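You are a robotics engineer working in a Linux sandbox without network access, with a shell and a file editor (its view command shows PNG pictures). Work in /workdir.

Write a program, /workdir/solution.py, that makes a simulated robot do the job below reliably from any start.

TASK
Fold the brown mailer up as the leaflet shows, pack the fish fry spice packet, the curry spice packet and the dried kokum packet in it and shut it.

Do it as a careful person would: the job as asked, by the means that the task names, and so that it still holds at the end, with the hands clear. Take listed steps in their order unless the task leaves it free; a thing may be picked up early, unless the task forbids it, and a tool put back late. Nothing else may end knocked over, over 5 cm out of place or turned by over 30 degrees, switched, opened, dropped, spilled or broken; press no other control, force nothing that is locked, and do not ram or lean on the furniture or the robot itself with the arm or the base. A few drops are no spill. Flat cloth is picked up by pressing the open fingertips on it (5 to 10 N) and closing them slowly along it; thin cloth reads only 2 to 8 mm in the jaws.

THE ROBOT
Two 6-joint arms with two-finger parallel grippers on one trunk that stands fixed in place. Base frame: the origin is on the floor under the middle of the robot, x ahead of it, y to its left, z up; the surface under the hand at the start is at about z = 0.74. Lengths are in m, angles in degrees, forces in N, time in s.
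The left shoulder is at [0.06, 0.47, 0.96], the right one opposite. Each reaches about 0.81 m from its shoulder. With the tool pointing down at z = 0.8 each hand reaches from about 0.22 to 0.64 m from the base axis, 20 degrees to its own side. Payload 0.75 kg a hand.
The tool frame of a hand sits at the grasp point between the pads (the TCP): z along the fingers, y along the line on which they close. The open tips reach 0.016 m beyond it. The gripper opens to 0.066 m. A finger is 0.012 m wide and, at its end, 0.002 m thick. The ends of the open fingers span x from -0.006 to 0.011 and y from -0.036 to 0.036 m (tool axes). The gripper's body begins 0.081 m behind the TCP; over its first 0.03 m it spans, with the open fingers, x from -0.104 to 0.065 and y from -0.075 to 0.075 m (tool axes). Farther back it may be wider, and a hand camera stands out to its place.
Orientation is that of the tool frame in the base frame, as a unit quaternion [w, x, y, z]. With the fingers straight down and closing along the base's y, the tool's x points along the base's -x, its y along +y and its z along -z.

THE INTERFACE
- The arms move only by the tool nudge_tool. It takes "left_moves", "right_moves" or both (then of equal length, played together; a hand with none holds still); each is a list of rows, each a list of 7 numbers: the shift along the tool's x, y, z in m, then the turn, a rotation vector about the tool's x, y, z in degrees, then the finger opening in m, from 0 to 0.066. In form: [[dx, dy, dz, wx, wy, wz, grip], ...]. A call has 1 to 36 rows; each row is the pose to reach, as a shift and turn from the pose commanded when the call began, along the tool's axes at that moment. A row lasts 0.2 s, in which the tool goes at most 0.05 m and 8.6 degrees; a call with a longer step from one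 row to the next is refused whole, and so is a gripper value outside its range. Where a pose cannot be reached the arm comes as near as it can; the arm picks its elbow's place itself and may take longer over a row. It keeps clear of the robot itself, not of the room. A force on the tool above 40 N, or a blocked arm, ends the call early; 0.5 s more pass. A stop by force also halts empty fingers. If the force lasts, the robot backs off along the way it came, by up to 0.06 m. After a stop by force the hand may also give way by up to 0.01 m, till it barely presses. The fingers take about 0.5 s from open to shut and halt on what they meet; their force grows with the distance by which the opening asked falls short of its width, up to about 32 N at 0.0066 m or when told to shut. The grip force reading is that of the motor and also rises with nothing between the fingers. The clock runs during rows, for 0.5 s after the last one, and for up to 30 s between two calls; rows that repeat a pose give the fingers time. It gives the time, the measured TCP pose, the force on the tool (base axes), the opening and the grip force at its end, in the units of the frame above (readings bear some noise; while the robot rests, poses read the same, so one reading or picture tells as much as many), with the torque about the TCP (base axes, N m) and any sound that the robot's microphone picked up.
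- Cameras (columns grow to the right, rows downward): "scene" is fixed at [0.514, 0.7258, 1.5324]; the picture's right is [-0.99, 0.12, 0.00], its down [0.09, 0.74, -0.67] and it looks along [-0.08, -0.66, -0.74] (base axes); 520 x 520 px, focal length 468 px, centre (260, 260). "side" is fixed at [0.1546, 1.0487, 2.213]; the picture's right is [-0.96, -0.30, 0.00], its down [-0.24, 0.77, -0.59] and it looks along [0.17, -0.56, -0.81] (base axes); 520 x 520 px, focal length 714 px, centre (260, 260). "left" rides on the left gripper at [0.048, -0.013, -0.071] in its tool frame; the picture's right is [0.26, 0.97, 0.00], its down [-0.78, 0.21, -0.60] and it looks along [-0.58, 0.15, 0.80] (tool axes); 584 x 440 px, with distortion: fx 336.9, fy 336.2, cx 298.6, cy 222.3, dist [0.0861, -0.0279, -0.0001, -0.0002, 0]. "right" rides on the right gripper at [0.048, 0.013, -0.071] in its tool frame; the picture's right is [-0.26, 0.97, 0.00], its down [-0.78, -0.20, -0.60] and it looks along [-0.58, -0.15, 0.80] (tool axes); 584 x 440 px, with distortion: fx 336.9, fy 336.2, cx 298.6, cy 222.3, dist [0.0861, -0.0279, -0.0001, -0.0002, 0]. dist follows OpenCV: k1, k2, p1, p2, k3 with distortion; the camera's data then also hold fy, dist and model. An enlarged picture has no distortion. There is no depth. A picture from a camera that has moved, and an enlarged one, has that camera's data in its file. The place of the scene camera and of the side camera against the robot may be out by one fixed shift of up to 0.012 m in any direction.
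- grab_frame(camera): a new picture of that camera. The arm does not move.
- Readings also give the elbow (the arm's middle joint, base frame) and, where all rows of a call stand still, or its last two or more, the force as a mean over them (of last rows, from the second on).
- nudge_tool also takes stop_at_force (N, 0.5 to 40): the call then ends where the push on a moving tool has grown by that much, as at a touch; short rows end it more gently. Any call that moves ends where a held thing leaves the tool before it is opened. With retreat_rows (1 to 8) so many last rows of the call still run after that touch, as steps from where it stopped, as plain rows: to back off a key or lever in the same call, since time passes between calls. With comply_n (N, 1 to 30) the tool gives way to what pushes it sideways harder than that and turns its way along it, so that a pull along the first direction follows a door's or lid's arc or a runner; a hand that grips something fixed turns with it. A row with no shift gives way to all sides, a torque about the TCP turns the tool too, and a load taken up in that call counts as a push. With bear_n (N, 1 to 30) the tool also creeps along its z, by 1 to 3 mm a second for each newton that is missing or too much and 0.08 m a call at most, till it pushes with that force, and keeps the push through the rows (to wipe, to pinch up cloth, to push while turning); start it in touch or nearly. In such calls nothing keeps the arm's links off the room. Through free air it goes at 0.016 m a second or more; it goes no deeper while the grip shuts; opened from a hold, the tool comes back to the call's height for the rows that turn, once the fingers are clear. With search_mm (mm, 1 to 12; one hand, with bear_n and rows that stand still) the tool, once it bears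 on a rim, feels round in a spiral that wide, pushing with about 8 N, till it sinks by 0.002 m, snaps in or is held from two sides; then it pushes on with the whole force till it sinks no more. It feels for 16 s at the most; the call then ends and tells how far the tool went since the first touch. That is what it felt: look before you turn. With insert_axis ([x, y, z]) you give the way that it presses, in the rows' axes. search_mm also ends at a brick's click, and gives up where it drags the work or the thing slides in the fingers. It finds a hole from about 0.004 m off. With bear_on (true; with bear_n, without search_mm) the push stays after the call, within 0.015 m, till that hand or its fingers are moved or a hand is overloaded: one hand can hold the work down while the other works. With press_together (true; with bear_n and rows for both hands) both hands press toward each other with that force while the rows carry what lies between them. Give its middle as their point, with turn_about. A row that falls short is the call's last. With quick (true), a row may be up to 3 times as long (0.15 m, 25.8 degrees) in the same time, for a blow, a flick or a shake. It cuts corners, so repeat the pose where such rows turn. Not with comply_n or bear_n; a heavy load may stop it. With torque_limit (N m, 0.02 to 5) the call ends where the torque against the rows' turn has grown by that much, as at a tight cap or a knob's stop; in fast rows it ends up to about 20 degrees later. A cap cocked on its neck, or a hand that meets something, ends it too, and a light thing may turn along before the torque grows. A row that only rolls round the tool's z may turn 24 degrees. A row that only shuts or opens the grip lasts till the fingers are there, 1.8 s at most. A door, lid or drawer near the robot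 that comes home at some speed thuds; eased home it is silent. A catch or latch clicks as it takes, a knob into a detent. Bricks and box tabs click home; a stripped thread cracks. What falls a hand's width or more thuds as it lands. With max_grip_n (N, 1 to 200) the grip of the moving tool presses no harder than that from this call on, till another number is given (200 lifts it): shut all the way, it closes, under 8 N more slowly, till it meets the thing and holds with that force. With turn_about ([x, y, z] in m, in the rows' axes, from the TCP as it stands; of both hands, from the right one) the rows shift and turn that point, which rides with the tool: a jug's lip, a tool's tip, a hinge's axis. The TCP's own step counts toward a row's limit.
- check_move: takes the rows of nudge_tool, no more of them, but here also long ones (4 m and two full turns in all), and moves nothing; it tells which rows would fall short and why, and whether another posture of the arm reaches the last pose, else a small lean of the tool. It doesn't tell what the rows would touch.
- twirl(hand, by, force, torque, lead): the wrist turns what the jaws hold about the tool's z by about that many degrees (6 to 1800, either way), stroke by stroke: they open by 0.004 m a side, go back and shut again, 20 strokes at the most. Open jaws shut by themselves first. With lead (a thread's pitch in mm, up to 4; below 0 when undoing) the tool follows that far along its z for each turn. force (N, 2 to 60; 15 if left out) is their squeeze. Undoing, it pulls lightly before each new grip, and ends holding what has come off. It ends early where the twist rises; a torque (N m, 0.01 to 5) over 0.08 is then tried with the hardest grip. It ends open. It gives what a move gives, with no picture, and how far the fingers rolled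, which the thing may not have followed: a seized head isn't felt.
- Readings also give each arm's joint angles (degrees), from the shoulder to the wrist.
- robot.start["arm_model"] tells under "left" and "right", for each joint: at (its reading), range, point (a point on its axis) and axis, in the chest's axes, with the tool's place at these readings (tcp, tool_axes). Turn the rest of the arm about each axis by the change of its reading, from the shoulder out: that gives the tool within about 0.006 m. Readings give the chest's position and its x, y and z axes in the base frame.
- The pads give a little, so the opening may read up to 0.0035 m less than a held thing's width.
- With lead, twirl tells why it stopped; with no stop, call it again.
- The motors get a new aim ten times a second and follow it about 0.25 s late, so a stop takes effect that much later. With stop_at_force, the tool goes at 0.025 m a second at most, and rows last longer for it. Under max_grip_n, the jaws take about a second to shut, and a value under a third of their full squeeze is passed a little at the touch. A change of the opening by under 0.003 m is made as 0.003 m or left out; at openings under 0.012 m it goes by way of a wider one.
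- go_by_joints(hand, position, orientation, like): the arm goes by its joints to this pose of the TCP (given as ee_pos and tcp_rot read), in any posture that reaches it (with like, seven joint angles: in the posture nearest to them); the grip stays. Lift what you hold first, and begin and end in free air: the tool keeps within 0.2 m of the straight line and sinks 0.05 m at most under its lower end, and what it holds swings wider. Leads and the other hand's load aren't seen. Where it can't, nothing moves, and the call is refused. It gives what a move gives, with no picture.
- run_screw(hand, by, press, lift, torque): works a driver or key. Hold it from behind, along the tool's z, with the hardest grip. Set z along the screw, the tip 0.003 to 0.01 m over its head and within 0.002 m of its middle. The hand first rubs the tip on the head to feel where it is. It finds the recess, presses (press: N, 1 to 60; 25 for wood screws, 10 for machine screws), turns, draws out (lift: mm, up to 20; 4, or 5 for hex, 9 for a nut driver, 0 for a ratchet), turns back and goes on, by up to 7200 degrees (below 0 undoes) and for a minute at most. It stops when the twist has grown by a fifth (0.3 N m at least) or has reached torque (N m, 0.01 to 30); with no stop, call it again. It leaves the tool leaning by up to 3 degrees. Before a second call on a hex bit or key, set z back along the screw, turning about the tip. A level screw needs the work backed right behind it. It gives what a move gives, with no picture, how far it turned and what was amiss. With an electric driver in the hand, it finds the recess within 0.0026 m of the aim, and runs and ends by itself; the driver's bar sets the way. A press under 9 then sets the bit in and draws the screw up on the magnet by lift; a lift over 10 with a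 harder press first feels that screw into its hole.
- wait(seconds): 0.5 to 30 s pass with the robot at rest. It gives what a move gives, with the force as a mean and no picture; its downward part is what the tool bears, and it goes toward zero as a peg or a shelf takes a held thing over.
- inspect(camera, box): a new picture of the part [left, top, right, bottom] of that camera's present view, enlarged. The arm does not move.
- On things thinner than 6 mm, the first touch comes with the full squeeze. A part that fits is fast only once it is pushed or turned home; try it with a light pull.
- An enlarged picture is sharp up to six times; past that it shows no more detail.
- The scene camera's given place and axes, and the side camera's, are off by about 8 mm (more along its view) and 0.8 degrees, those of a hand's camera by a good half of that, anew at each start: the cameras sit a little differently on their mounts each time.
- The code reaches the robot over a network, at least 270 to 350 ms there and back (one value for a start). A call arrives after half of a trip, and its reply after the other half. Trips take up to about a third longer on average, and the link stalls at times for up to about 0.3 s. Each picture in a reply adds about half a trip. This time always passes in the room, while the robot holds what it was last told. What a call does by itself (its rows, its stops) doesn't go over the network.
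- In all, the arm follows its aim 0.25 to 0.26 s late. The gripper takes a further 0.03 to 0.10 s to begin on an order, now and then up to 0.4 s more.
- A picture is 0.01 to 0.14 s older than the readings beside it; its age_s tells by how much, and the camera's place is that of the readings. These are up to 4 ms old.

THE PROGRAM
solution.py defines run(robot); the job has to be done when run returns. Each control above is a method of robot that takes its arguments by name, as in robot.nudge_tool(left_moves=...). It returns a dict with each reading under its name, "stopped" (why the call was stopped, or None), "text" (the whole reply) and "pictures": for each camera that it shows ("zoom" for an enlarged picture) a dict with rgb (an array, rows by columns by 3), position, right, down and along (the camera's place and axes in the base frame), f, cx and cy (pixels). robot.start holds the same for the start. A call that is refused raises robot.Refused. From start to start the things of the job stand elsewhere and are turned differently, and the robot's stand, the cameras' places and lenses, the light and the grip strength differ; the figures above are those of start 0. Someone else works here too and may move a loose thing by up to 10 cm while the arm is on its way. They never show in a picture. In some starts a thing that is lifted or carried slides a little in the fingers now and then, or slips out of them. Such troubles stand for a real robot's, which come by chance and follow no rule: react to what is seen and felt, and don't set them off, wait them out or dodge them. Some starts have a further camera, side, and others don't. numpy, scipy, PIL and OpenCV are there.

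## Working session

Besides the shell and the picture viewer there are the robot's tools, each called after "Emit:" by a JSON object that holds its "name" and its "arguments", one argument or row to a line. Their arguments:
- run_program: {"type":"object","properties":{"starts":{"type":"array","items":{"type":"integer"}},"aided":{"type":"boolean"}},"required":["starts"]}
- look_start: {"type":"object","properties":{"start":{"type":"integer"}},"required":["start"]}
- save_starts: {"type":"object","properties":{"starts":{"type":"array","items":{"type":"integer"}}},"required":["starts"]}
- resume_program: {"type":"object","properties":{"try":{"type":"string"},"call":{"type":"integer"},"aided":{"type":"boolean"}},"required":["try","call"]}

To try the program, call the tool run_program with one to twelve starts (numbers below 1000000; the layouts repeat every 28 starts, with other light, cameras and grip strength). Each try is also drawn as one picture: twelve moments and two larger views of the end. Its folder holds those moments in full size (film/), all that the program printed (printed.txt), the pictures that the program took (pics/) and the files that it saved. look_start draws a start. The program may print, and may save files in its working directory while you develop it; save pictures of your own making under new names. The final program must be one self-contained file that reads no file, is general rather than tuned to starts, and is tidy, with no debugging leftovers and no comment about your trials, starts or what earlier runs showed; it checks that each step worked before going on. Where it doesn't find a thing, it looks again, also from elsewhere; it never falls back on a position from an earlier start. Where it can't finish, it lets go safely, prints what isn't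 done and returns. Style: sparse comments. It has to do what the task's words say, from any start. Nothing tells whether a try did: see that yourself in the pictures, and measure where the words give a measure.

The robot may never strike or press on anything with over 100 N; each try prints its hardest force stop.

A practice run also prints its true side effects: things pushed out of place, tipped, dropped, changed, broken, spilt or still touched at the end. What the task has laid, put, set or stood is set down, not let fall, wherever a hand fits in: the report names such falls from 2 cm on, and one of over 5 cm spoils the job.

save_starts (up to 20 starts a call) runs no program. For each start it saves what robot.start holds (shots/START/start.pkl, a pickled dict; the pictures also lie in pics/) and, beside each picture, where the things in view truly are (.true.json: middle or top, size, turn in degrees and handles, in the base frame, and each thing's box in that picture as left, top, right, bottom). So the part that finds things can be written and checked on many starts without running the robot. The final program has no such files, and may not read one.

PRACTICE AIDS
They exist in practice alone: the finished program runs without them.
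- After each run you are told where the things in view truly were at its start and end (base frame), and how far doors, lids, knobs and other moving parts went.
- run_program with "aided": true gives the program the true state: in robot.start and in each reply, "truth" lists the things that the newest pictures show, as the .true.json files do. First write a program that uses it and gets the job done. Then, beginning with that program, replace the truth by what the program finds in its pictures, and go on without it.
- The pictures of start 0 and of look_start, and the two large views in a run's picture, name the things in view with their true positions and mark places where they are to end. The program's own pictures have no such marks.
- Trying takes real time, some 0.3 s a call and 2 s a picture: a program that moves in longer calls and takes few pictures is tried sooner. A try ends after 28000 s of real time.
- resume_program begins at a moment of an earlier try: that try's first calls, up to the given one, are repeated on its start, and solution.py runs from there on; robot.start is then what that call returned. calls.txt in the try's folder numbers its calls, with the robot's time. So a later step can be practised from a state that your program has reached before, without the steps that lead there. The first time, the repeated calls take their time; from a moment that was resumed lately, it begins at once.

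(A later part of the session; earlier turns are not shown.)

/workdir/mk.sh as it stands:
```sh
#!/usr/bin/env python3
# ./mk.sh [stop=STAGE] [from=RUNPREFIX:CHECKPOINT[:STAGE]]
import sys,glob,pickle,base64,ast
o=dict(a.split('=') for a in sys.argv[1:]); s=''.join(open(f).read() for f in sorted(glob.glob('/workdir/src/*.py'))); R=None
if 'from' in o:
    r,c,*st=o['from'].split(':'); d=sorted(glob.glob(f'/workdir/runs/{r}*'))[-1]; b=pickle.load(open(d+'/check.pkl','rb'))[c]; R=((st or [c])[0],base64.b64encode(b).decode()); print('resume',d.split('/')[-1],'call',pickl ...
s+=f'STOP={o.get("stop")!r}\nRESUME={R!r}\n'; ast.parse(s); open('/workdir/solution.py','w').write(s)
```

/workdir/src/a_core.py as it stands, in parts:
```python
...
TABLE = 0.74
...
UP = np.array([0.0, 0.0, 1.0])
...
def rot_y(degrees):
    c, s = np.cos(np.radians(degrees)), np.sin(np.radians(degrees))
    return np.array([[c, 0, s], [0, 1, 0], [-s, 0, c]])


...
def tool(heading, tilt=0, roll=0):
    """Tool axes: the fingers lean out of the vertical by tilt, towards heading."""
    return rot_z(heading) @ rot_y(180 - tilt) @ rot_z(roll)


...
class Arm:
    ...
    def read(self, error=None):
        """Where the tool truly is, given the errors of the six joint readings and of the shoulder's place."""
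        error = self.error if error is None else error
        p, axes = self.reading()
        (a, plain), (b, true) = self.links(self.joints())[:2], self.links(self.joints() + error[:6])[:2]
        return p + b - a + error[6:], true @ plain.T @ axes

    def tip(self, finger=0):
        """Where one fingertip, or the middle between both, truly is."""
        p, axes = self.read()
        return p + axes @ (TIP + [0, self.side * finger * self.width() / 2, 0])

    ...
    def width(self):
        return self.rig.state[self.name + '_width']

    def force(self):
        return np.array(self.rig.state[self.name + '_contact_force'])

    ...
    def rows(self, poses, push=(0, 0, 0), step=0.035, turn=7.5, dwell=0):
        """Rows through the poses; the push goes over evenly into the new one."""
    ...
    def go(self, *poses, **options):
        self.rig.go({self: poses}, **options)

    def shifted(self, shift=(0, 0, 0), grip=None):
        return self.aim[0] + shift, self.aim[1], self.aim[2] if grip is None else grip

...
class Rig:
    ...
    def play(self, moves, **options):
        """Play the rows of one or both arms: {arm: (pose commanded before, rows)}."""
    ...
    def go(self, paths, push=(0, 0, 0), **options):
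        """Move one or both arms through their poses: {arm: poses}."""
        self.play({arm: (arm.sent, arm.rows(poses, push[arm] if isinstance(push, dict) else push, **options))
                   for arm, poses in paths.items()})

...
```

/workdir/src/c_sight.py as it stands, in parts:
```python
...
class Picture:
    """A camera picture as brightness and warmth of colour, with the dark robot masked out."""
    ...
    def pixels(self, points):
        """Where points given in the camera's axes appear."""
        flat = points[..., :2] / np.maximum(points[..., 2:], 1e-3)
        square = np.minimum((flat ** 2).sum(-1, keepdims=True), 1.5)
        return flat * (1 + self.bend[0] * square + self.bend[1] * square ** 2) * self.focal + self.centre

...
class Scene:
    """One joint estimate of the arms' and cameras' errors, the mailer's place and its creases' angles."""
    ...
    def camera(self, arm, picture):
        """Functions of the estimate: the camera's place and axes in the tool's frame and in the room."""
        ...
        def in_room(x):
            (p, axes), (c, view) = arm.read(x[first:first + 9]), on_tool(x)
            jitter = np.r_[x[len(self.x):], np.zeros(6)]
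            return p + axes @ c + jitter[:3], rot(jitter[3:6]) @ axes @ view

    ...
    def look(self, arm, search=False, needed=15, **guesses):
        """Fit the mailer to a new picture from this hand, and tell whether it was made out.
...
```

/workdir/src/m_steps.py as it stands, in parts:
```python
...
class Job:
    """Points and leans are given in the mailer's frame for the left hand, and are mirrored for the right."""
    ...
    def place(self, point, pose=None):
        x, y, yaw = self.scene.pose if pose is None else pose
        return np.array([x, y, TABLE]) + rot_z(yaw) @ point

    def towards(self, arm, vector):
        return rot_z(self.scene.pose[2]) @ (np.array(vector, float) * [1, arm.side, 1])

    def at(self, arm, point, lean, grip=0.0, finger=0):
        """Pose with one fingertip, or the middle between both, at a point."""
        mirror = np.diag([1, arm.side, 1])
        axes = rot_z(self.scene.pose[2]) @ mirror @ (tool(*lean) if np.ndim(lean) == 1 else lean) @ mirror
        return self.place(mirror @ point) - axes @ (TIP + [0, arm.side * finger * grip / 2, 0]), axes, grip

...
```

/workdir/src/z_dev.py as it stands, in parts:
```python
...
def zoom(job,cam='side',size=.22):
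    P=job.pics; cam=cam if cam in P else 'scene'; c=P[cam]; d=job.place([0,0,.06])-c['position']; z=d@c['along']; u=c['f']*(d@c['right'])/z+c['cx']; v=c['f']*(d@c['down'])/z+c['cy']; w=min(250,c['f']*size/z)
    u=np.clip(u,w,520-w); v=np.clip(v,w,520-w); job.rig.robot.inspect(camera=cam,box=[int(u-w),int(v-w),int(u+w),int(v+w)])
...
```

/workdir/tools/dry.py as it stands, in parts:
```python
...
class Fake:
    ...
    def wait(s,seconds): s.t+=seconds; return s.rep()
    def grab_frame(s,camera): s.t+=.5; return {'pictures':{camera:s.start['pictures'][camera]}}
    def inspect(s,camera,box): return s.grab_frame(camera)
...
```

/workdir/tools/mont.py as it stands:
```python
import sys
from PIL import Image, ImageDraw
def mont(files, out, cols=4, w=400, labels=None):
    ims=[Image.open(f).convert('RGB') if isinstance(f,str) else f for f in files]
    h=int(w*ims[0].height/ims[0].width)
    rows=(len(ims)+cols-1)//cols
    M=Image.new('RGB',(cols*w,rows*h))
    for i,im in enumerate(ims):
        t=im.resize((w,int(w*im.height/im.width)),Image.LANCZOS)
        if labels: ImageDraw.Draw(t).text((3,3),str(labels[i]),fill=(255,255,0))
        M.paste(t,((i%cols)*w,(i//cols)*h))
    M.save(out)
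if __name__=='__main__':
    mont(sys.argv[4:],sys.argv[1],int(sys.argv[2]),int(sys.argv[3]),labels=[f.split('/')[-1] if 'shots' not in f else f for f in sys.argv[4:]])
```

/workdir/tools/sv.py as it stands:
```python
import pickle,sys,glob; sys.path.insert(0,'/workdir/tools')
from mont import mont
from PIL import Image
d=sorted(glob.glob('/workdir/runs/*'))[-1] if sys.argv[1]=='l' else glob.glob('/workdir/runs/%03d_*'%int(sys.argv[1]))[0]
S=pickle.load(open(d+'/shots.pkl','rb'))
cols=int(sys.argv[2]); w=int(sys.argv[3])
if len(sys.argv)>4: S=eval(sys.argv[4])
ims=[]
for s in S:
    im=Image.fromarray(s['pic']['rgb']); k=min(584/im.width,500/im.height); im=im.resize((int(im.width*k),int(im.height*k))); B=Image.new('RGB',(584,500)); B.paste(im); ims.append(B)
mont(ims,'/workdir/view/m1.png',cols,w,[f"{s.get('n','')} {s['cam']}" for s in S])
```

View /workdir/view/m1.png

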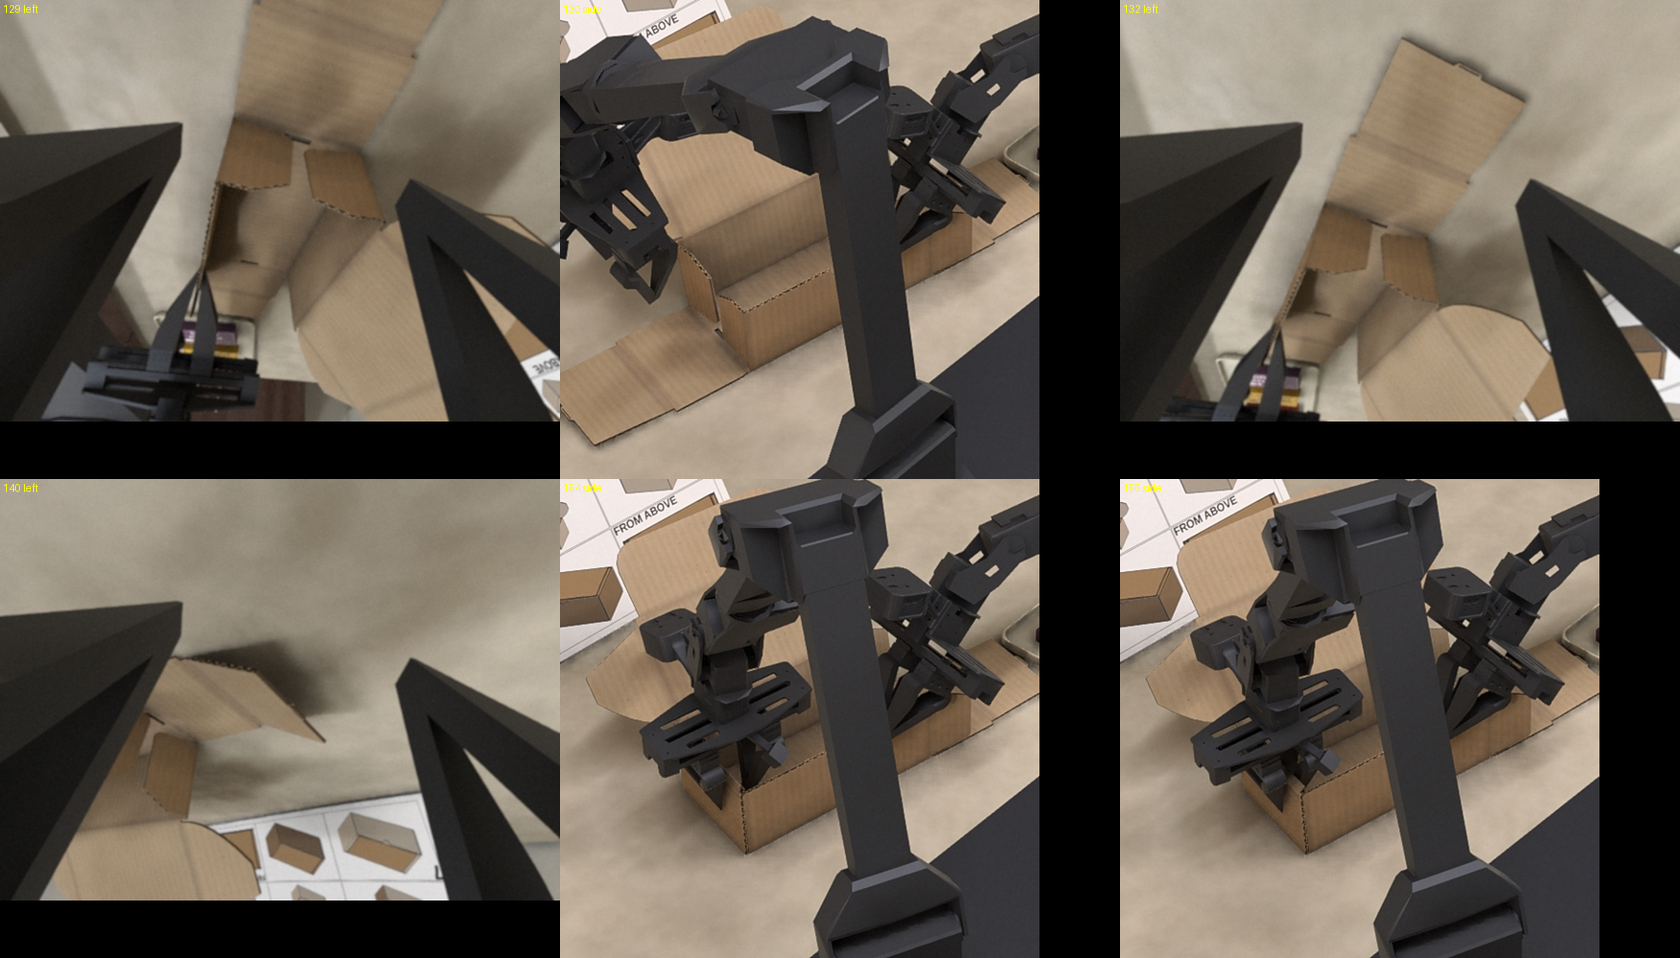

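```bash
cd /workdir && python3 -c "
import pickle
C=pickle.load(open('runs/032_start23/log.pkl','rb'))
print({k:v for k,v in C[154].items() if k not in('truth','call')})
" ; tail -8 runs/032_start23/calls.txt | cut -c1-200
cat > src/x_exp.py <<'E'
def exp(self):
    a = self.left
    a.go(a.shifted(grip=0.014), dwell=0.6); self.mark('14')
    a.go(a.shifted(grip=0.024), dwell=0.6); self.mark('24')
    a.go(a.shifted(grip=0.04), dwell=0.6); self.mark('40')
    a.go(a.shifted(grip=0.06), dwell=0.6); self.mark('60')
    a.go(a.shifted(UP * 0.08))
    self.look(a, (0, 0.09, 0.02), 30, 40, 0.22); self.mark('x')
Job.STAGES += (exp,)
E
./mk.sh from=032:end:exp
```

```text
{'stopped': None, 'clock': 277.6, 'left_ee_pos': [0.4032, 0.3374, 0.7847], 'left_tcp_rot': [0.065, 0.11, 0.992, -0.008], 'left_contact_force': [-3.1, 2.5, 16.8], 'left_mean force': [-3.8, 1.69, 17.38], 'left_wrist_torque': [0.14, 0.1, -0.03], 'left_width': 0.008, 'left_grasp_force': 23.5, 'left_joint angles': [21.7, 20.2, 0.0, 122.3, -2.2, 30.1, 11.0], 'left_elbow': [0.208, 0.4111, 1.221], 'right_ee_pos': [0.3487, 0.1923, 0.8094], 'right_tcp_rot': [0.273, -0.617, 0.691, 0.258], 'right_contact_force': [1.0, 1.1, 11.9], 'right_mean force': [0.71, 2.44, 11.97], 'right_wrist_torque': [0.01, -0.04, -0.07], 'right_width': 0.0026, 'right_grasp_force': 23.8, 'right_joint angles': [62.1, 67.5, 0.0, 35.4, 26.1, 38.3, -36.5], 'right_elbow': [0.1998, -0.2051, 1.0201], "left joints allow a turn about the tool's z of": [180.0, -160.0], 'chest position': [-0.0002, -0.0002, 0.9602], 'chest axes': [[1.0, 0.0, 0.0004], [0.0, 1.0, 0.0002], [-0.0004, -0.0002, 1.0]]}
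149 269.6 s nudge_tool
150 270.8 s nudge_tool
151 272.0 s nudge_tool
152 273.2 s nudge_tool
153 274.7 s nudge_tool
154 275.0 s inspect
155 277.6 s nudge_tool
156 277.9 s inspect
resume 032_start23 call 156
```

Emit:
{"name": "resume_program", "arguments": {
  "try": "032_start23",
  "call": 156,
  "aided": true
}}

```text
start 23: the program ran to its end; ended at 289 s after 7 calls; force stops 0; side effects: spice mailer front is still touched; picture: runs/033_start23/film.png
truly, at the start (base frame, m): brown mailer middle [0.397, 0.313, 0.741], turned -111.0 degrees; fish fry spice packet middle [0.327, -0.259, 0.752], turned 6.0 degrees; brown mailer inside top [0.4, 0.312, 0.743], turned -111.0 degrees; curry spice packet middle [0.322, -0.164, 0.752], turned -1.0 degrees; dried kokum packet middle [0.317, -0.069, 0.752], turned 5.0 degrees; narrow parcel tray middle [0.322, -0.164, 0.745], turned 3.0 degrees; brown mailer right front ear middle [0.272, 0.23, 0.741], turned to -0.0 degrees (shut 90.0, open 0.0); brown mailer right outer wall middle [0.347, 0.183, 0.741], turned to -0.0 degrees (shut 90.0, open 0.0); brown mailer right inner wall middle [0.319, 0.109, 0.741], turned to 0.0 degrees (shut 90.0, open 0.0); brown mailer front wall middle [0.315, 0.345, 0.741], turned to -0.0 degrees (shut 90.0, open 0.0); brown mailer right wall top middle [0.332, 0.145, 0.741], turned to 0.0 degrees (shut 90.0, open 0.0); brown mailer right back ear middle [0.434, 0.168, 0.741], turned to 0.0 degrees (shut 90.0, open 0.0); brown mailer back wall middle [0.479, 0.282, 0.741], turned to -0.0 degrees (shut 90.0, open 0.0); brown mailer left front ear middle [0.359, 0.459, 0.741], turned to -0.0 degrees (shut 90.0, open 0.0); brown mailer right lid wing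 middle [0.516, 0.141, 0.741], turned to 0.0 degrees (shut 90.0, open 0.0); brown mailer left outer wall middle [0.446, 0.444, 0.741], turned to -0.0 degrees (shut 90.0, open 0.0)
truly, at the end (base frame, m): brown mailer middle [0.398, 0.239, 0.741], turned -100.0 degrees; fish fry spice packet middle [0.324, -0.267, 0.752], turned 5.0 degrees; brown mailer inside top [0.402, 0.238, 0.743], turned -100.0 degrees; curry spice packet middle [0.32, -0.172, 0.752], turned -2.0 degrees; dried kokum packet middle [0.317, -0.077, 0.752], turned 4.0 degrees; brown mailer front wall middle [0.347, 0.248, 0.778], turned to 90.2 degrees (shut 90.0, open 0.0); brown mailer right front ear middle [0.325, 0.127, 0.776], turned to -3.4 degrees (shut 90.0, open 0.0); brown mailer left inner wall middle [0.417, 0.356, 0.821], turned to 72.5 degrees (shut 90.0, open 0.0); brown mailer left front ear middle [0.386, 0.342, 0.776], turned to 89.9 degrees (shut 90.0, open 0.0); brown mailer back wall middle [0.454, 0.229, 0.778], turned to 80.8 degrees (shut 90.0, open 0.0); brown mailer right outer wall middle [0.374, 0.101, 0.742], turned to 0.2 degrees (shut 90.0, open 0.0); brown mailer right back ear middle [0.44, 0.108, 0.775], turned to -17.9 degrees (shut 90.0, open 0.0); brown mailer left wall top middle [0.423, 0.387, 0.802], turned to 29.7 degrees (shut 90.0, open 0.0); brown mailer left back ear middle [0.449, 0.333, 0.78], turned to 86.8 degrees (shut 90.0, open 0.0); brown mailer left outer wall middle [0.419, 0.364, 0.77], turned to 51.0 degrees (shut 90.0, open 0.0); brown mailer right wall top middle [0.368, 0.062, 0.742], turned to 0.7 degrees (shut 90.0, open 0.0)
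truly, parts that move: brown mailer right front ear turns from 90 (shut) to 0 (open) degrees: -0 at the start, -15.5 to 0.2 on the way, -3.4 at the end; brown mailer right outer wall turns from 90 (shut) to 0 (open) degrees: -0 at the start, -0 to 2.4 on the way, 0.2 at the end; brown mailer right inner wall turns from 90 (shut) to 0 (open) degrees: 0 at the start, -0.9 to 0.1 on the way, -0.3 at the end; brown mailer front wall turns from 90 (shut) to 0 (open) degrees: -0 at the start, -0 to 140 on the way, 90.2 at the end; brown mailer right wall top turns from 90 (shut) to 0 (open) degrees: 0 at the start, 0 to 0.9 on the way, 0.7 at the end; brown mailer right back ear turns from 90 (shut) to 0 (open) degrees: 0 at the start, -18 to 0 on the way, -17.9 at the end; brown mailer back wall turns from 90 (shut) to 0 (open) degrees: -0 at the start, -0 to 86.9 on the way, 80.8 at the end; brown mailer left front ear turns from 90 (shut) to 0 (open) degrees: -0 at the start, -12.5 to 172 on the way, 89.9 at the end
```

```bash
cd /workdir && ./nt
```

```text
== 033_start23
156 278s >> exp
157 14 | 398 239 -1 -10/0 back=81 front=90 lbe=90 lfe=90 lin=120 lout=90 ltop=54 lwing=-3 rbe=-18 rfe=-3
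158 24 | 398 239 -1 -10/0 back=81 front=90 lbe=90 lfe=90 lin=120 lout=90 ltop=50 lwing=-3 rbe=-18 rfe=-3
159 40 | 398 239 -1 -10/0 back=81 front=90 lbe=89 lfe=90 lin=116 lout=90 ltop=46 lwing=-3 rbe=-18 rfe=-3
160 60 | 398 239 -1 -10/0 back=81 front=90 lbe=89 lfe=90 lin=111 lout=89 ltop=43 lwing=-3 rbe=-18 rfe=-3
163 look l 24 2 -0 -.1 front=88(90) back=83(81) lid=-33 tuck=-5? lfe=91(90) lbe=41(87)? lout=-0(51) ltop=5(30)? lin=22(72)? rfe=-5(-3)? rbe=-18(-18)? rwing=-8?
163 x | 398 239 -1 -10/0 back=81 front=90 lbe=87 lfe=90 lin=72 lout=51 ltop=30 rbe=-18 rfe=-3
163 289s >> end
```

```bash
cd /workdir && cat > src/x_exp.py <<'E'
def exp(self):
    a = self.left
    def pose(z, g): return self.at(a, (-0.018, 0.1, z), rot_y(-6) @ tool(-90, 0, -90), g)
    for n in (3, 6, 10):
        a.go(a.shifted(grip=0.016), dwell=0.4)
        a.go(pose(0.045, 0.016))
        self.rig.play({a: (a.sent, a.rows([pose(0.045, 0)], dwell=1))}, max_grip_n=n)
        self.mark('shut %d %.1f' % (n, self.rig.state['left_grasp_force']))
        for z in (0.04, 0.033, 0.025):
            a.go(pose(z, 0), push=-UP * min(16, 2 * n), step=0.002)
            self.mark('z %.1f F %.0f' % ((a.tip()[2] - TABLE) * 1e3, a.force()[2]))
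    a.go(a.shifted(grip=0.04), dwell=0.6); self.mark('40')
    a.go(a.shifted(grip=0.06), dwell=0.6); self.mark('60')
Job.STAGES += (exp,)
E
./mk.sh from=032:end:exp
```

```text
resume 032_start23 call 156
```

Emit:
{"name": "resume_program", "arguments": {
  "try": "032_start23",
  "call": 156,
  "aided": true
}}

```text
start 23: the program ran to its end; ended at 312 s after 20 calls; force stops 0; side effects: spice mailer front is still touched; spice mailer left inner is still touched; picture: runs/034_start23/film.png
truly, at the start (base frame, m): brown mailer middle [0.397, 0.313, 0.741], turned -111.0 degrees; fish fry spice packet middle [0.327, -0.259, 0.752], turned 6.0 degrees; brown mailer inside top [0.4, 0.312, 0.743], turned -111.0 degrees; curry spice packet middle [0.322, -0.164, 0.752], turned -1.0 degrees; dried kokum packet middle [0.317, -0.069, 0.752], turned 5.0 degrees; narrow parcel tray middle [0.322, -0.164, 0.745], turned 3.0 degrees; brown mailer right front ear middle [0.272, 0.23, 0.741], turned to -0.0 degrees (shut 90.0, open 0.0); brown mailer right outer wall middle [0.347, 0.183, 0.741], turned to -0.0 degrees (shut 90.0, open 0.0); brown mailer right inner wall middle [0.319, 0.109, 0.741], turned to 0.0 degrees (shut 90.0, open 0.0); brown mailer front wall middle [0.315, 0.345, 0.741], turned to -0.0 degrees (shut 90.0, open 0.0); brown mailer right wall top middle [0.332, 0.145, 0.741], turned to 0.0 degrees (shut 90.0, open 0.0); brown mailer right back ear middle [0.434, 0.168, 0.741], turned to 0.0 degrees (shut 90.0, open 0.0); brown mailer back wall middle [0.479, 0.282, 0.741], turned to -0.0 degrees (shut 90.0, open 0.0); brown mailer left front ear middle [0.359, 0.459, 0.741], turned to -0.0 degrees (shut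 90.0, open 0.0); brown mailer right lid wing middle [0.516, 0.141, 0.741], turned to 0.0 degrees (shut 90.0, open 0.0); brown mailer left outer wall middle [0.446, 0.444, 0.741], turned to -0.0 degrees (shut 90.0, open 0.0)
truly, at the end (base frame, m): brown mailer middle [0.398, 0.239, 0.741], turned -100.0 degrees; fish fry spice packet middle [0.324, -0.267, 0.752], turned 5.0 degrees; curry spice packet middle [0.32, -0.172, 0.752], turned -2.0 degrees; dried kokum packet middle [0.317, -0.077, 0.752], turned 4.0 degrees; brown mailer left outer wall middle [0.416, 0.342, 0.778], turned to 88.5 degrees (shut 90.0, open 0.0); brown mailer left front ear middle [0.387, 0.342, 0.776], turned to 89.6 degrees (shut 90.0, open 0.0); brown mailer left inner wall middle [0.412, 0.32, 0.789], turned to 104.8 degrees (shut 90.0, open 0.0); brown mailer left wall top middle [0.415, 0.34, 0.817], turned to 45.8 degrees (shut 90.0, open 0.0); brown mailer front wall middle [0.347, 0.248, 0.778], turned to 90.2 degrees (shut 90.0, open 0.0); brown mailer right front ear middle [0.325, 0.127, 0.776], turned to -3.4 degrees (shut 90.0, open 0.0); brown mailer back wall middle [0.455, 0.229, 0.778], turned to 80.4 degrees (shut 90.0, open 0.0); brown mailer right outer wall middle [0.374, 0.101, 0.742], turned to 0.2 degrees (shut 90.0, open 0.0); brown mailer left lid wing middle [0.514, 0.34, 0.849], turned to -2.7 degrees (shut 90.0, open 0.0); brown mailer right back ear middle [0.441, 0.108, 0.775], turned to -17.9 degrees (shut 90.0, open 0.0); brown mailer right wall top middle [0.368, 0.062, 0.742], turned to 0.7 degrees (shut 90.0, open 0.0); brown mailer lid middle [0.494, 0.222, 0.851], turned to -32.5 degrees (shut 90.0, open 0.0)
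truly, parts that move: brown mailer right front ear turns from 90 (shut) to 0 (open) degrees: -0 at the start, -3.4 to -0 on the way, -3.4 at the end; brown mailer right outer wall turns from 90 (shut) to 0 (open) degrees: -0 at the start, -0 to 0.2 on the way, 0.2 at the end; brown mailer right inner wall turns from 90 (shut) to 0 (open) degrees: 0 at the start, 0 to 0 on the way, 0 at the end; brown mailer front wall turns from 90 (shut) to 0 (open) degrees: -0 at the start, -0 to 90.4 on the way, 90.2 at the end; brown mailer right wall top turns from 90 (shut) to 0 (open) degrees: 0 at the start, 0 to 0.7 on the way, 0.7 at the end; brown mailer right back ear turns from 90 (shut) to 0 (open) degrees: 0 at the start, -17.9 to 0 on the way, -17.9 at the end; brown mailer back wall turns from 90 (shut) to 0 (open) degrees: -0 at the start, -0 to 80.9 on the way, 80.4 at the end; brown mailer left front ear turns from 90 (shut) to 0 (open) degrees: -0 at the start, -0 to 90.1 on the way, 89.6 at the end
```

```bash
cd /workdir && ./nt | sed 's/|.*front=90//'; ./lg | grep -v '^##' | grep -i -E 'sound|click|heard'
```

```text
== 034_start23
156 278s >> exp
159 shut 3 2.4  lbe=90 lfe=90 lin=123 lout=90 ltop=48 lwing=-3 rbe=-18 rfe=-3
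160 z 38.8 F 6  lbe=90 lfe=90 lin=123 lout=90 ltop=56 lwing=-3 rbe=-18 rfe=-3
161 z 34.0 F 14  lbe=90 lfe=90 lin=119 lout=90 ltop=60 lwing=-3 rbe=-18 rfe=-3
162 z 27.2 F 12  lbe=90 lfe=90 lin=119 lout=90 ltop=61 lwing=-3 rbe=-18 rfe=-3
165 shut 6 5.2  lbe=90 lfe=90 lin=122 lout=90 ltop=52 lwing=-3 rbe=-18 rfe=-3
166 z 36.9 F 6  lbe=90 lfe=90 lin=121 lout=90 ltop=59 lwing=-3 rbe=-18 rfe=-3
167 z 31.5 F 15  lbe=90 lfe=90 lin=119 lout=90 ltop=61 lwing=-3 rbe=-18 rfe=-3
168 z 24.0 F 14  lbe=90 lfe=90 lin=119 lout=90 ltop=61 lwing=-3 rbe=-18 rfe=-3
171 shut 10 8.9  lbe=90 lfe=90 lin=122 lout=90 ltop=56 lwing=-3 rbe=-18 rfe=-3
172 z 43.3 F 24  lbe=90 lfe=90 lin=120 lout=90 ltop=60 lwing=-3 rbe=-18 rfe=-3
173 z 30.7 F 14  lbe=90 lfe=90 lin=118 lout=90 ltop=61 lwing=-3 rbe=-18 rfe=-3
174 z 23.3 F 15  lbe=90 lfe=90 lin=118 lout=90 ltop=61 lwing=-3 rbe=-18 rfe=-3
175 40  lbe=89 lfe=90 lin=111 lout=89 ltop=48 lwing=-3 rbe=-18 rfe=-3
176 60  lbe=89 lfe=90 lin=105 lout=89 ltop=46 lwing=-3 rbe=-18 rfe=-3
176 312s >> end
```

```bash
cd /workdir && cat > src/x_exp.py <<'E'
def close(self, arm, point, size=0.025):
    pic = self.scene.picture if arm.name == self.scene.lastarm else None
    p, axes = arm.read()
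    shot = self.rig.robot.grab_frame(camera=arm.name)['pictures'][arm.name]
    picture = Picture(shot); on_tool, in_room = self.scene.camera(arm, picture); place, ax = in_room(self.scene.x)
    loc = (self.place(np.array(point)) - place) @ ax; u, v = picture.pixels(loc); w = max(49, 337 * size / loc[2])
    u = np.clip(u, w, 584 - w); v = np.clip(v, w, 440 - w)
    self.rig.robot.inspect(camera=arm.name, box=[int(u - w), int(v - w), int(u + w), int(v + w)])
Scene.lastarm = None
def exp(self):
    a = self.left
    def pose(z, g): return self.at(a, (-0.018, 0.1, z), rot_y(-6) @ tool(-90, 0, -90), g)
    close(self, a, (0, 0.097, 0.003))
    a.go(a.shifted(grip=0.016), dwell=0.4)
    a.go(pose(0.055, 0.016))
    close(self, a, (0, 0.097, 0.003))
    self.rig.play({a: (a.sent, a.rows([pose(0.055, 0)], dwell=1))}, max_grip_n=6)
    a.go(pose(0.045, 0), push=-UP * 12, step=0.002); self.mark('drag')
    close(self, a, (0, 0.097, 0.003))
    close(self, self.right, (0, 0.097, 0.003))
    close(self, self.right, (0, 0.097, 0.04), 0.06)
    a.go(a.shifted(grip=0.06), dwell=0.6)
    close(self, self.right, (0, 0.097, 0.003))
Job.STAGES += (exp,)
E
./mk.sh from=032:end:exp
```

```text
resume 032_start23 call 156
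```

Emit:
{"name": "resume_program", "arguments": {
  "try": "032_start23",
  "call": 156,
  "aided": true
}}

```text
start 23: the program ran to its end; ended at 292 s after 17 calls; force stops 0; side effects: spice mailer front is still touched; spice mailer left inner is still touched; picture: runs/035_start23/film.png
truly, at the start (base frame, m): brown mailer middle [0.397, 0.313, 0.741], turned -111.0 degrees; fish fry spice packet middle [0.327, -0.259, 0.752], turned 6.0 degrees; brown mailer inside top [0.4, 0.312, 0.743], turned -111.0 degrees; curry spice packet middle [0.322, -0.164, 0.752], turned -1.0 degrees; dried kokum packet middle [0.317, -0.069, 0.752], turned 5.0 degrees; narrow parcel tray middle [0.322, -0.164, 0.745], turned 3.0 degrees; brown mailer right front ear middle [0.272, 0.23, 0.741], turned to -0.0 degrees (shut 90.0, open 0.0); brown mailer right outer wall middle [0.347, 0.183, 0.741], turned to -0.0 degrees (shut 90.0, open 0.0); brown mailer right inner wall middle [0.319, 0.109, 0.741], turned to 0.0 degrees (shut 90.0, open 0.0); brown mailer front wall middle [0.315, 0.345, 0.741], turned to -0.0 degrees (shut 90.0, open 0.0); brown mailer right wall top middle [0.332, 0.145, 0.741], turned to 0.0 degrees (shut 90.0, open 0.0); brown mailer right back ear middle [0.434, 0.168, 0.741], turned to 0.0 degrees (shut 90.0, open 0.0); brown mailer back wall middle [0.479, 0.282, 0.741], turned to -0.0 degrees (shut 90.0, open 0.0); brown mailer left front ear middle [0.359, 0.459, 0.741], turned to -0.0 degrees (shut 90.0, open 0.0); brown mailer right lid wing middle [0.516, 0.141, 0.741], turned to 0.0 degrees (shut 90.0, open 0.0); brown mailer left outer wall middle [0.446, 0.444, 0.741], turned to -0.0 degrees (shut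 90.0, open 0.0)
truly, at the end (base frame, m): brown mailer middle [0.398, 0.239, 0.741], turned -100.0 degrees; fish fry spice packet middle [0.324, -0.267, 0.752], turned 5.0 degrees; brown mailer inside top [0.402, 0.238, 0.743], turned -100.0 degrees; curry spice packet middle [0.32, -0.172, 0.752], turned -2.0 degrees; dried kokum packet middle [0.317, -0.077, 0.752], turned 4.0 degrees; brown mailer left wall top middle [0.416, 0.342, 0.817], turned to 41.5 degrees (shut 90.0, open 0.0); brown mailer left inner wall middle [0.411, 0.316, 0.793], turned to 98.6 degrees (shut 90.0, open 0.0); brown mailer left outer wall middle [0.416, 0.342, 0.778], turned to 87.3 degrees (shut 90.0, open 0.0); brown mailer left front ear middle [0.387, 0.342, 0.777], turned to 89.5 degrees (shut 90.0, open 0.0); brown mailer left back ear middle [0.449, 0.332, 0.78], turned to 88.8 degrees (shut 90.0, open 0.0); brown mailer front wall middle [0.347, 0.248, 0.778], turned to 90.0 degrees (shut 90.0, open 0.0); brown mailer right front ear middle [0.325, 0.127, 0.776], turned to -3.4 degrees (shut 90.0, open 0.0); brown mailer left lid wing middle [0.514, 0.339, 0.849], turned to -2.7 degrees (shut 90.0, open 0.0); brown mailer back wall middle [0.455, 0.229, 0.778], turned to 80.8 degrees (shut 90.0, open 0.0); brown mailer right outer wall middle [0.374, 0.101, 0.742], turned to 0.2 degrees (shut 90.0, open 0.0); brown mailer right back ear middle [0.44, 0.108, 0.775], turned to -17.9 degrees (shut 90.0, open 0.0)
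truly, parts that move: brown mailer right front ear turns from 90 (shut) to 0 (open) degrees: -0 at the start, -3.4 to -0 on the way, -3.4 at the end; brown mailer right outer wall turns from 90 (shut) to 0 (open) degrees: -0 at the start, -0 to 0.2 on the way, 0.2 at the end; brown mailer right inner wall turns from 90 (shut) to 0 (open) degrees: 0 at the start, 0 to 0 on the way, 0 at the end; brown mailer front wall turns from 90 (shut) to 0 (open) degrees: -0 at the start, -0 to 90.3 on the way, 90 at the end; brown mailer right wall top turns from 90 (shut) to 0 (open) degrees: 0 at the start, 0 to 0 on the way, 0 at the end; brown mailer right back ear turns from 90 (shut) to 0 (open) degrees: 0 at the start, -17.9 to 0 on the way, -17.9 at the end; brown mailer back wall turns from 90 (shut) to 0 (open) degrees: -0 at the start, -0 to 80.9 on the way, 80.8 at the end; brown mailer left front ear turns from 90 (shut) to 0 (open) degrees: -0 at the start, -0 to 90.1 on the way, 89.5 at the end
```

```bash
cd /workdir && ./nt | sed 's/|.*front=90//'; python3 tools/sv.py l 3 560 'S[1::2]'
```

```text
== 035_start23
156 278s >> exp
164 drag  lbe=90 lfe=90 lin=121 lout=90 ltop=58 lwing=-3 rbe=-18 rfe=-3
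173 291s >> end
```

View /workdir/view/m1.png

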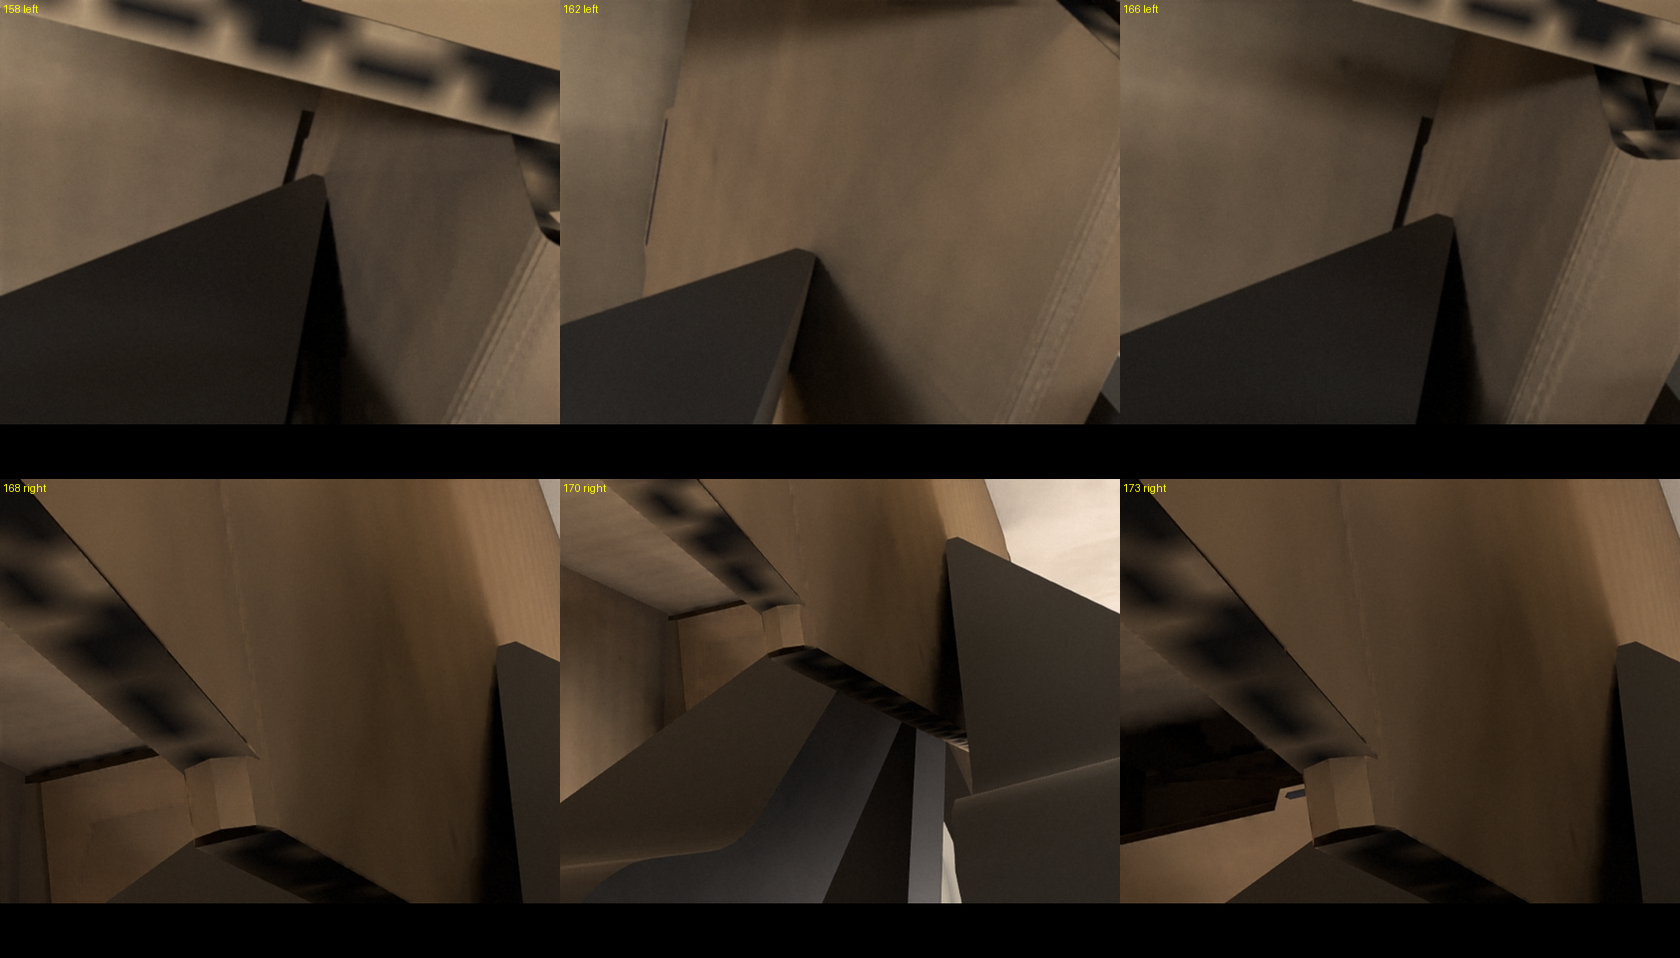

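```bash
cd /workdir && cat > src/x_exp.py <<'E'
def exp(self):
    a = self.left
    def deep(z, g, y=0.1): return self.at(a, (-0.018, y, z), rot_y(-6) @ tool(-90, 0, -90), g)
    def far(y, z, tilt, g): return self.at(a, (-0.018, y, z), rot_y(-6) @ tool(-90, tilt, -90), g, -1)
    def clamp(y, z, tilt): return far(y, z, tilt, (0.1065 - y) / np.cos(np.radians(tilt)))
    a.go(a.shifted(grip=0.016), dwell=0.4)
    a.go(clamp(0.085, 0.05, 0), clamp(0.085, 0.066, 20), clamp(0.087, 0.074, 45), clamp(0.088, 0.079, 62), step=0.01)
    self.mark('tilted'); zoom(self)
    for n in (5, 10, 14, 18):
        a.go(clamp(0.087, max(0.0705, 0.079 - n * 0.0008), 62), push=self.towards(a, (0, -0.25, -1)) * n, step=0.002, dwell=0.4)
        self.mark('n %d %s F %s' % (n, ((a.read()[0] - a.aim[0]) * 1e3).round(), a.force().round()))
    zoom(self)
    self.rig.robot.wait(seconds=4)
    a.go(clamp(0.088, 0.079, 62), step=0.003); self.mark('released')
    a.go(clamp(0.087, 0.074, 45), clamp(0.085, 0.066, 20), clamp(0.085, 0.05, 0), deep(0.04, 0.022, 0.096), step=0.01); self.mark('back')
    self.rig.play({a: (a.sent, a.rows([deep(0.04, 0)], dwell=1))}, max_grip_n=6); self.mark('shut')
    a.go(deep(0.028, 0), push=-UP * 12, step=0.002); self.mark('drag')
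    a.go(a.shifted(grip=0.04), dwell=0.6); self.mark('40')
Job.STAGES += (exp,)
E
./mk.sh from=032:end:exp
```

```text
resume 032_start23 call 156
```

Emit:
{"name": "resume_program", "arguments": {
  "try": "032_start23",
  "call": 156,
  "aided": true
}}

```text
start 23: the program ran to its end; ended at 307 s after 14 calls; force stops 0; side effects: spice mailer front is still touched; spice mailer left inner is still touched; picture: runs/036_start23/film.png
truly, at the start (base frame, m): brown mailer middle [0.397, 0.313, 0.741], turned -111.0 degrees; fish fry spice packet middle [0.327, -0.259, 0.752], turned 6.0 degrees; brown mailer inside top [0.4, 0.312, 0.743], turned -111.0 degrees; curry spice packet middle [0.322, -0.164, 0.752], turned -1.0 degrees; dried kokum packet middle [0.317, -0.069, 0.752], turned 5.0 degrees; narrow parcel tray middle [0.322, -0.164, 0.745], turned 3.0 degrees; brown mailer right front ear middle [0.272, 0.23, 0.741], turned to -0.0 degrees (shut 90.0, open 0.0); brown mailer right outer wall middle [0.347, 0.183, 0.741], turned to -0.0 degrees (shut 90.0, open 0.0); brown mailer right inner wall middle [0.319, 0.109, 0.741], turned to 0.0 degrees (shut 90.0, open 0.0); brown mailer front wall middle [0.315, 0.345, 0.741], turned to -0.0 degrees (shut 90.0, open 0.0); brown mailer right wall top middle [0.332, 0.145, 0.741], turned to 0.0 degrees (shut 90.0, open 0.0); brown mailer right back ear middle [0.434, 0.168, 0.741], turned to 0.0 degrees (shut 90.0, open 0.0); brown mailer back wall middle [0.479, 0.282, 0.741], turned to -0.0 degrees (shut 90.0, open 0.0); brown mailer left front ear middle [0.359, 0.459, 0.741], turned to -0.0 degrees (shut 90.0, open 0.0); brown mailer right lid wing middle [0.516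, 0.141, 0.741], turned to 0.0 degrees (shut 90.0, open 0.0); brown mailer left outer wall middle [0.446, 0.444, 0.741], turned to -0.0 degrees (shut 90.0, open 0.0)
truly, at the end (base frame, m): brown mailer middle [0.398, 0.239, 0.741], turned -100.0 degrees; fish fry spice packet middle [0.324, -0.267, 0.752], turned 5.0 degrees; curry spice packet middle [0.32, -0.172, 0.752], turned -2.0 degrees; dried kokum packet middle [0.317, -0.077, 0.752], turned 4.0 degrees; brown mailer left outer wall middle [0.415, 0.341, 0.778], turned to 89.0 degrees (shut 90.0, open 0.0); brown mailer left inner wall middle [0.412, 0.324, 0.785], turned to 102.3 degrees (shut 90.0, open 0.0); brown mailer left front ear middle [0.386, 0.342, 0.776], turned to 89.6 degrees (shut 90.0, open 0.0); brown mailer left wall top middle [0.414, 0.339, 0.816], turned to 57.1 degrees (shut 90.0, open 0.0); brown mailer front wall middle [0.347, 0.248, 0.778], turned to 90.1 degrees (shut 90.0, open 0.0); brown mailer right front ear middle [0.325, 0.127, 0.776], turned to -3.4 degrees (shut 90.0, open 0.0); brown mailer back wall middle [0.455, 0.229, 0.778], turned to 79.6 degrees (shut 90.0, open 0.0); brown mailer right outer wall middle [0.374, 0.101, 0.742], turned to 0.2 degrees (shut 90.0, open 0.0); brown mailer left lid wing middle [0.515, 0.34, 0.848], turned to -2.7 degrees (shut 90.0, open 0.0); brown mailer right back ear middle [0.441, 0.108, 0.775], turned to -17.9 degrees (shut 90.0, open 0.0); brown mailer right wall top middle [0.368, 0.062, 0.742], turned to 0.7 degrees (shut 90.0, open 0.0); brown mailer lid middle [0.495, 0.223, 0.85], turned to -32.4 degrees (shut 90.0, open 0.0)
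truly, parts that move: brown mailer right front ear turns from 90 (shut) to 0 (open) degrees: -0 at the start, -3.4 to -0 on the way, -3.4 at the end; brown mailer right outer wall turns from 90 (shut) to 0 (open) degrees: -0 at the start, -0 to 0.2 on the way, 0.2 at the end; brown mailer right inner wall turns from 90 (shut) to 0 (open) degrees: 0 at the start, 0 to 0 on the way, 0 at the end; brown mailer front wall turns from 90 (shut) to 0 (open) degrees: -0 at the start, -0 to 90.3 on the way, 90.1 at the end; brown mailer right wall top turns from 90 (shut) to 0 (open) degrees: 0 at the start, 0 to 0.7 on the way, 0.7 at the end; brown mailer right back ear turns from 90 (shut) to 0 (open) degrees: 0 at the start, -17.9 to 0 on the way, -17.9 at the end; brown mailer back wall turns from 90 (shut) to 0 (open) degrees: -0 at the start, -0 to 80.9 on the way, 79.6 at the end; brown mailer left front ear turns from 90 (shut) to 0 (open) degrees: -0 at the start, -0 to 90 on the way, 89.6 at the end
```

```bash
cd /workdir && ./nt | sed 's/lwing.*//';  ./lg | grep -v '^##' | grep -i -E 'sound|click|heard|LEAN'; python3 tools/sv.py l 2 560
```

```text
== 036_start23
156 278s >> exp
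158 tilted | 398 239 -1 -10/0 back=80 front=90 lbe=89 lfe=90 lin=74 lout=87 ltop=30 
160 n 5 [1. 1. -2.] F [. 1. 4.] | 398 239 -1 -10/0 back=80 front=90 lbe=89 lfe=90 lin=86 lout=89 ltop=37 
161 n 10 [1. . -3.] F [-2. 3. 12.] | 398 239 -1 -10/0 back=80 front=90 lbe=89 lfe=90 lin=89 lout=88 ltop=59 
162 n 14 [1. . -4.] F [2. 2. 14.] | 398 239 -1 -10/0 back=80 front=90 lbe=89 lfe=90 lin=86 lout=88 ltop=64 
163 n 18 [. -. -5.] F [6. 1. 16.] | 398 239 -1 -10/0 back=80 front=90 lbe=89 lfe=90 lin=80 lout=88 ltop=72 
166 released | 398 239 -1 -10/0 back=80 front=90 lbe=89 lfe=90 lin=73 lout=88 ltop=43 
167 back | 398 239 -1 -10/0 back=80 front=90 lbe=89 lfe=90 lin=103 lout=89 ltop=58 
168 shut | 398 239 0 -10/0 back=79 front=90 lbe=90 lfe=90 lin=118 lout=90 ltop=62 
169 drag | 398 239 -1 -10/0 back=80 front=90 lbe=90 lfe=90 lin=116 lout=90 ltop=64 
170 40 | 398 239 -1 -10/0 back=80 front=90 lbe=89 lfe=90 lin=102 lout=89 ltop=57 
170 306s >> end
```

View /workdir/view/m1.png

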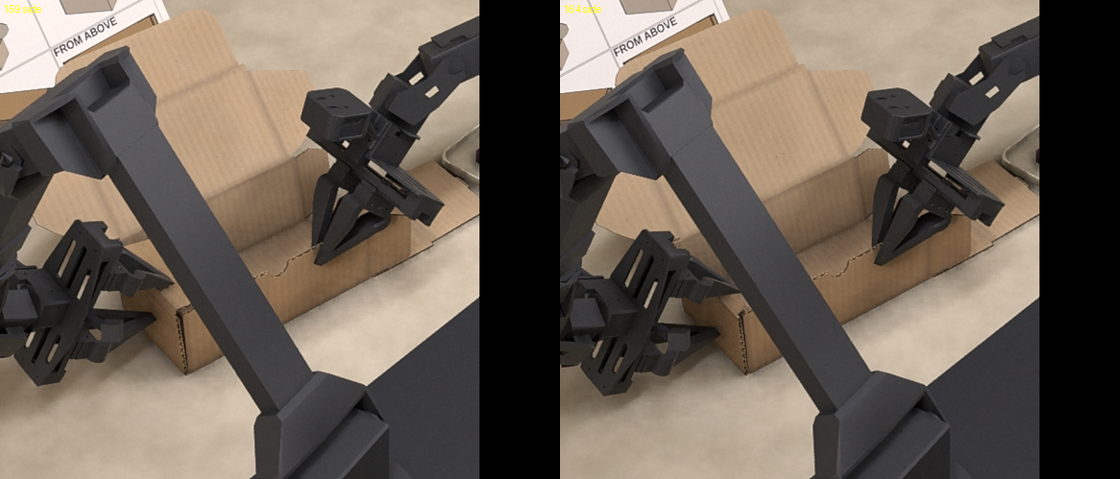

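```bash
cd /workdir && cat > src/x_exp.py <<'E'
def exp(self):
    a = self.left
    def deep(z, g, y=0.1): return self.at(a, (-0.018, y, z), rot_y(-6) @ tool(-90, 0, -90), g)
    def far(y, z, tilt, g): return self.at(a, (-0.018, y, z), rot_y(-6) @ tool(-90, tilt, -90), g, -1)
    def clamp(y, z, tilt): return far(y, z, tilt, (0.1045 - y) / np.cos(np.radians(tilt)))
    a.go(a.shifted(grip=0.016), dwell=0.4)
    a.go(clamp(0.085, 0.05, 0), clamp(0.085, 0.066, 20), clamp(0.086, 0.074, 45), clamp(0.087, 0.079, 62), step=0.01)
    self.mark('tilted')
    for n, z in ((10, 0.07), (16, 0.066), (19, 0.063), (22, 0.062)):
        a.go(clamp(0.086, z, 62), push=self.towards(a, (0, -0.25, -1)) * n, step=0.002, dwell=0.4)
        self.mark('n %d %s F %s w %.1f' % (n, ((a.read()[0] - a.aim[0]) * 1e3).round(), a.force().round(), (a.width() - a.aim[2]) * 1e3))
    self.rig.robot.wait(seconds=6)
    self.mark('waited')
    a.go(clamp(0.087, 0.079, 62), step=0.003); self.mark('released')
    a.go(clamp(0.086, 0.074, 45), clamp(0.085, 0.066, 20), clamp(0.085, 0.05, 0), deep(0.04, 0.022, 0.096), step=0.01); self.mark('back')
    a.go(deep(0.04, 0.016, 0.097)); self.mark('16')
    a.go(deep(0.04, 0.012, 0.099)); self.mark('12')
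    self.rig.play({a: (a.sent, a.rows([deep(0.04, 0)], dwell=1))}, max_grip_n=6); self.mark('shut')
    a.go(deep(0.028, 0), push=-UP * 12, step=0.002); self.mark('drag')
    a.go(a.shifted(grip=0.04), dwell=0.6); self.mark('40')
Job.STAGES += (exp,)
E
./mk.sh from=032:end:exp
```

```text
resume 032_start23 call 156
```

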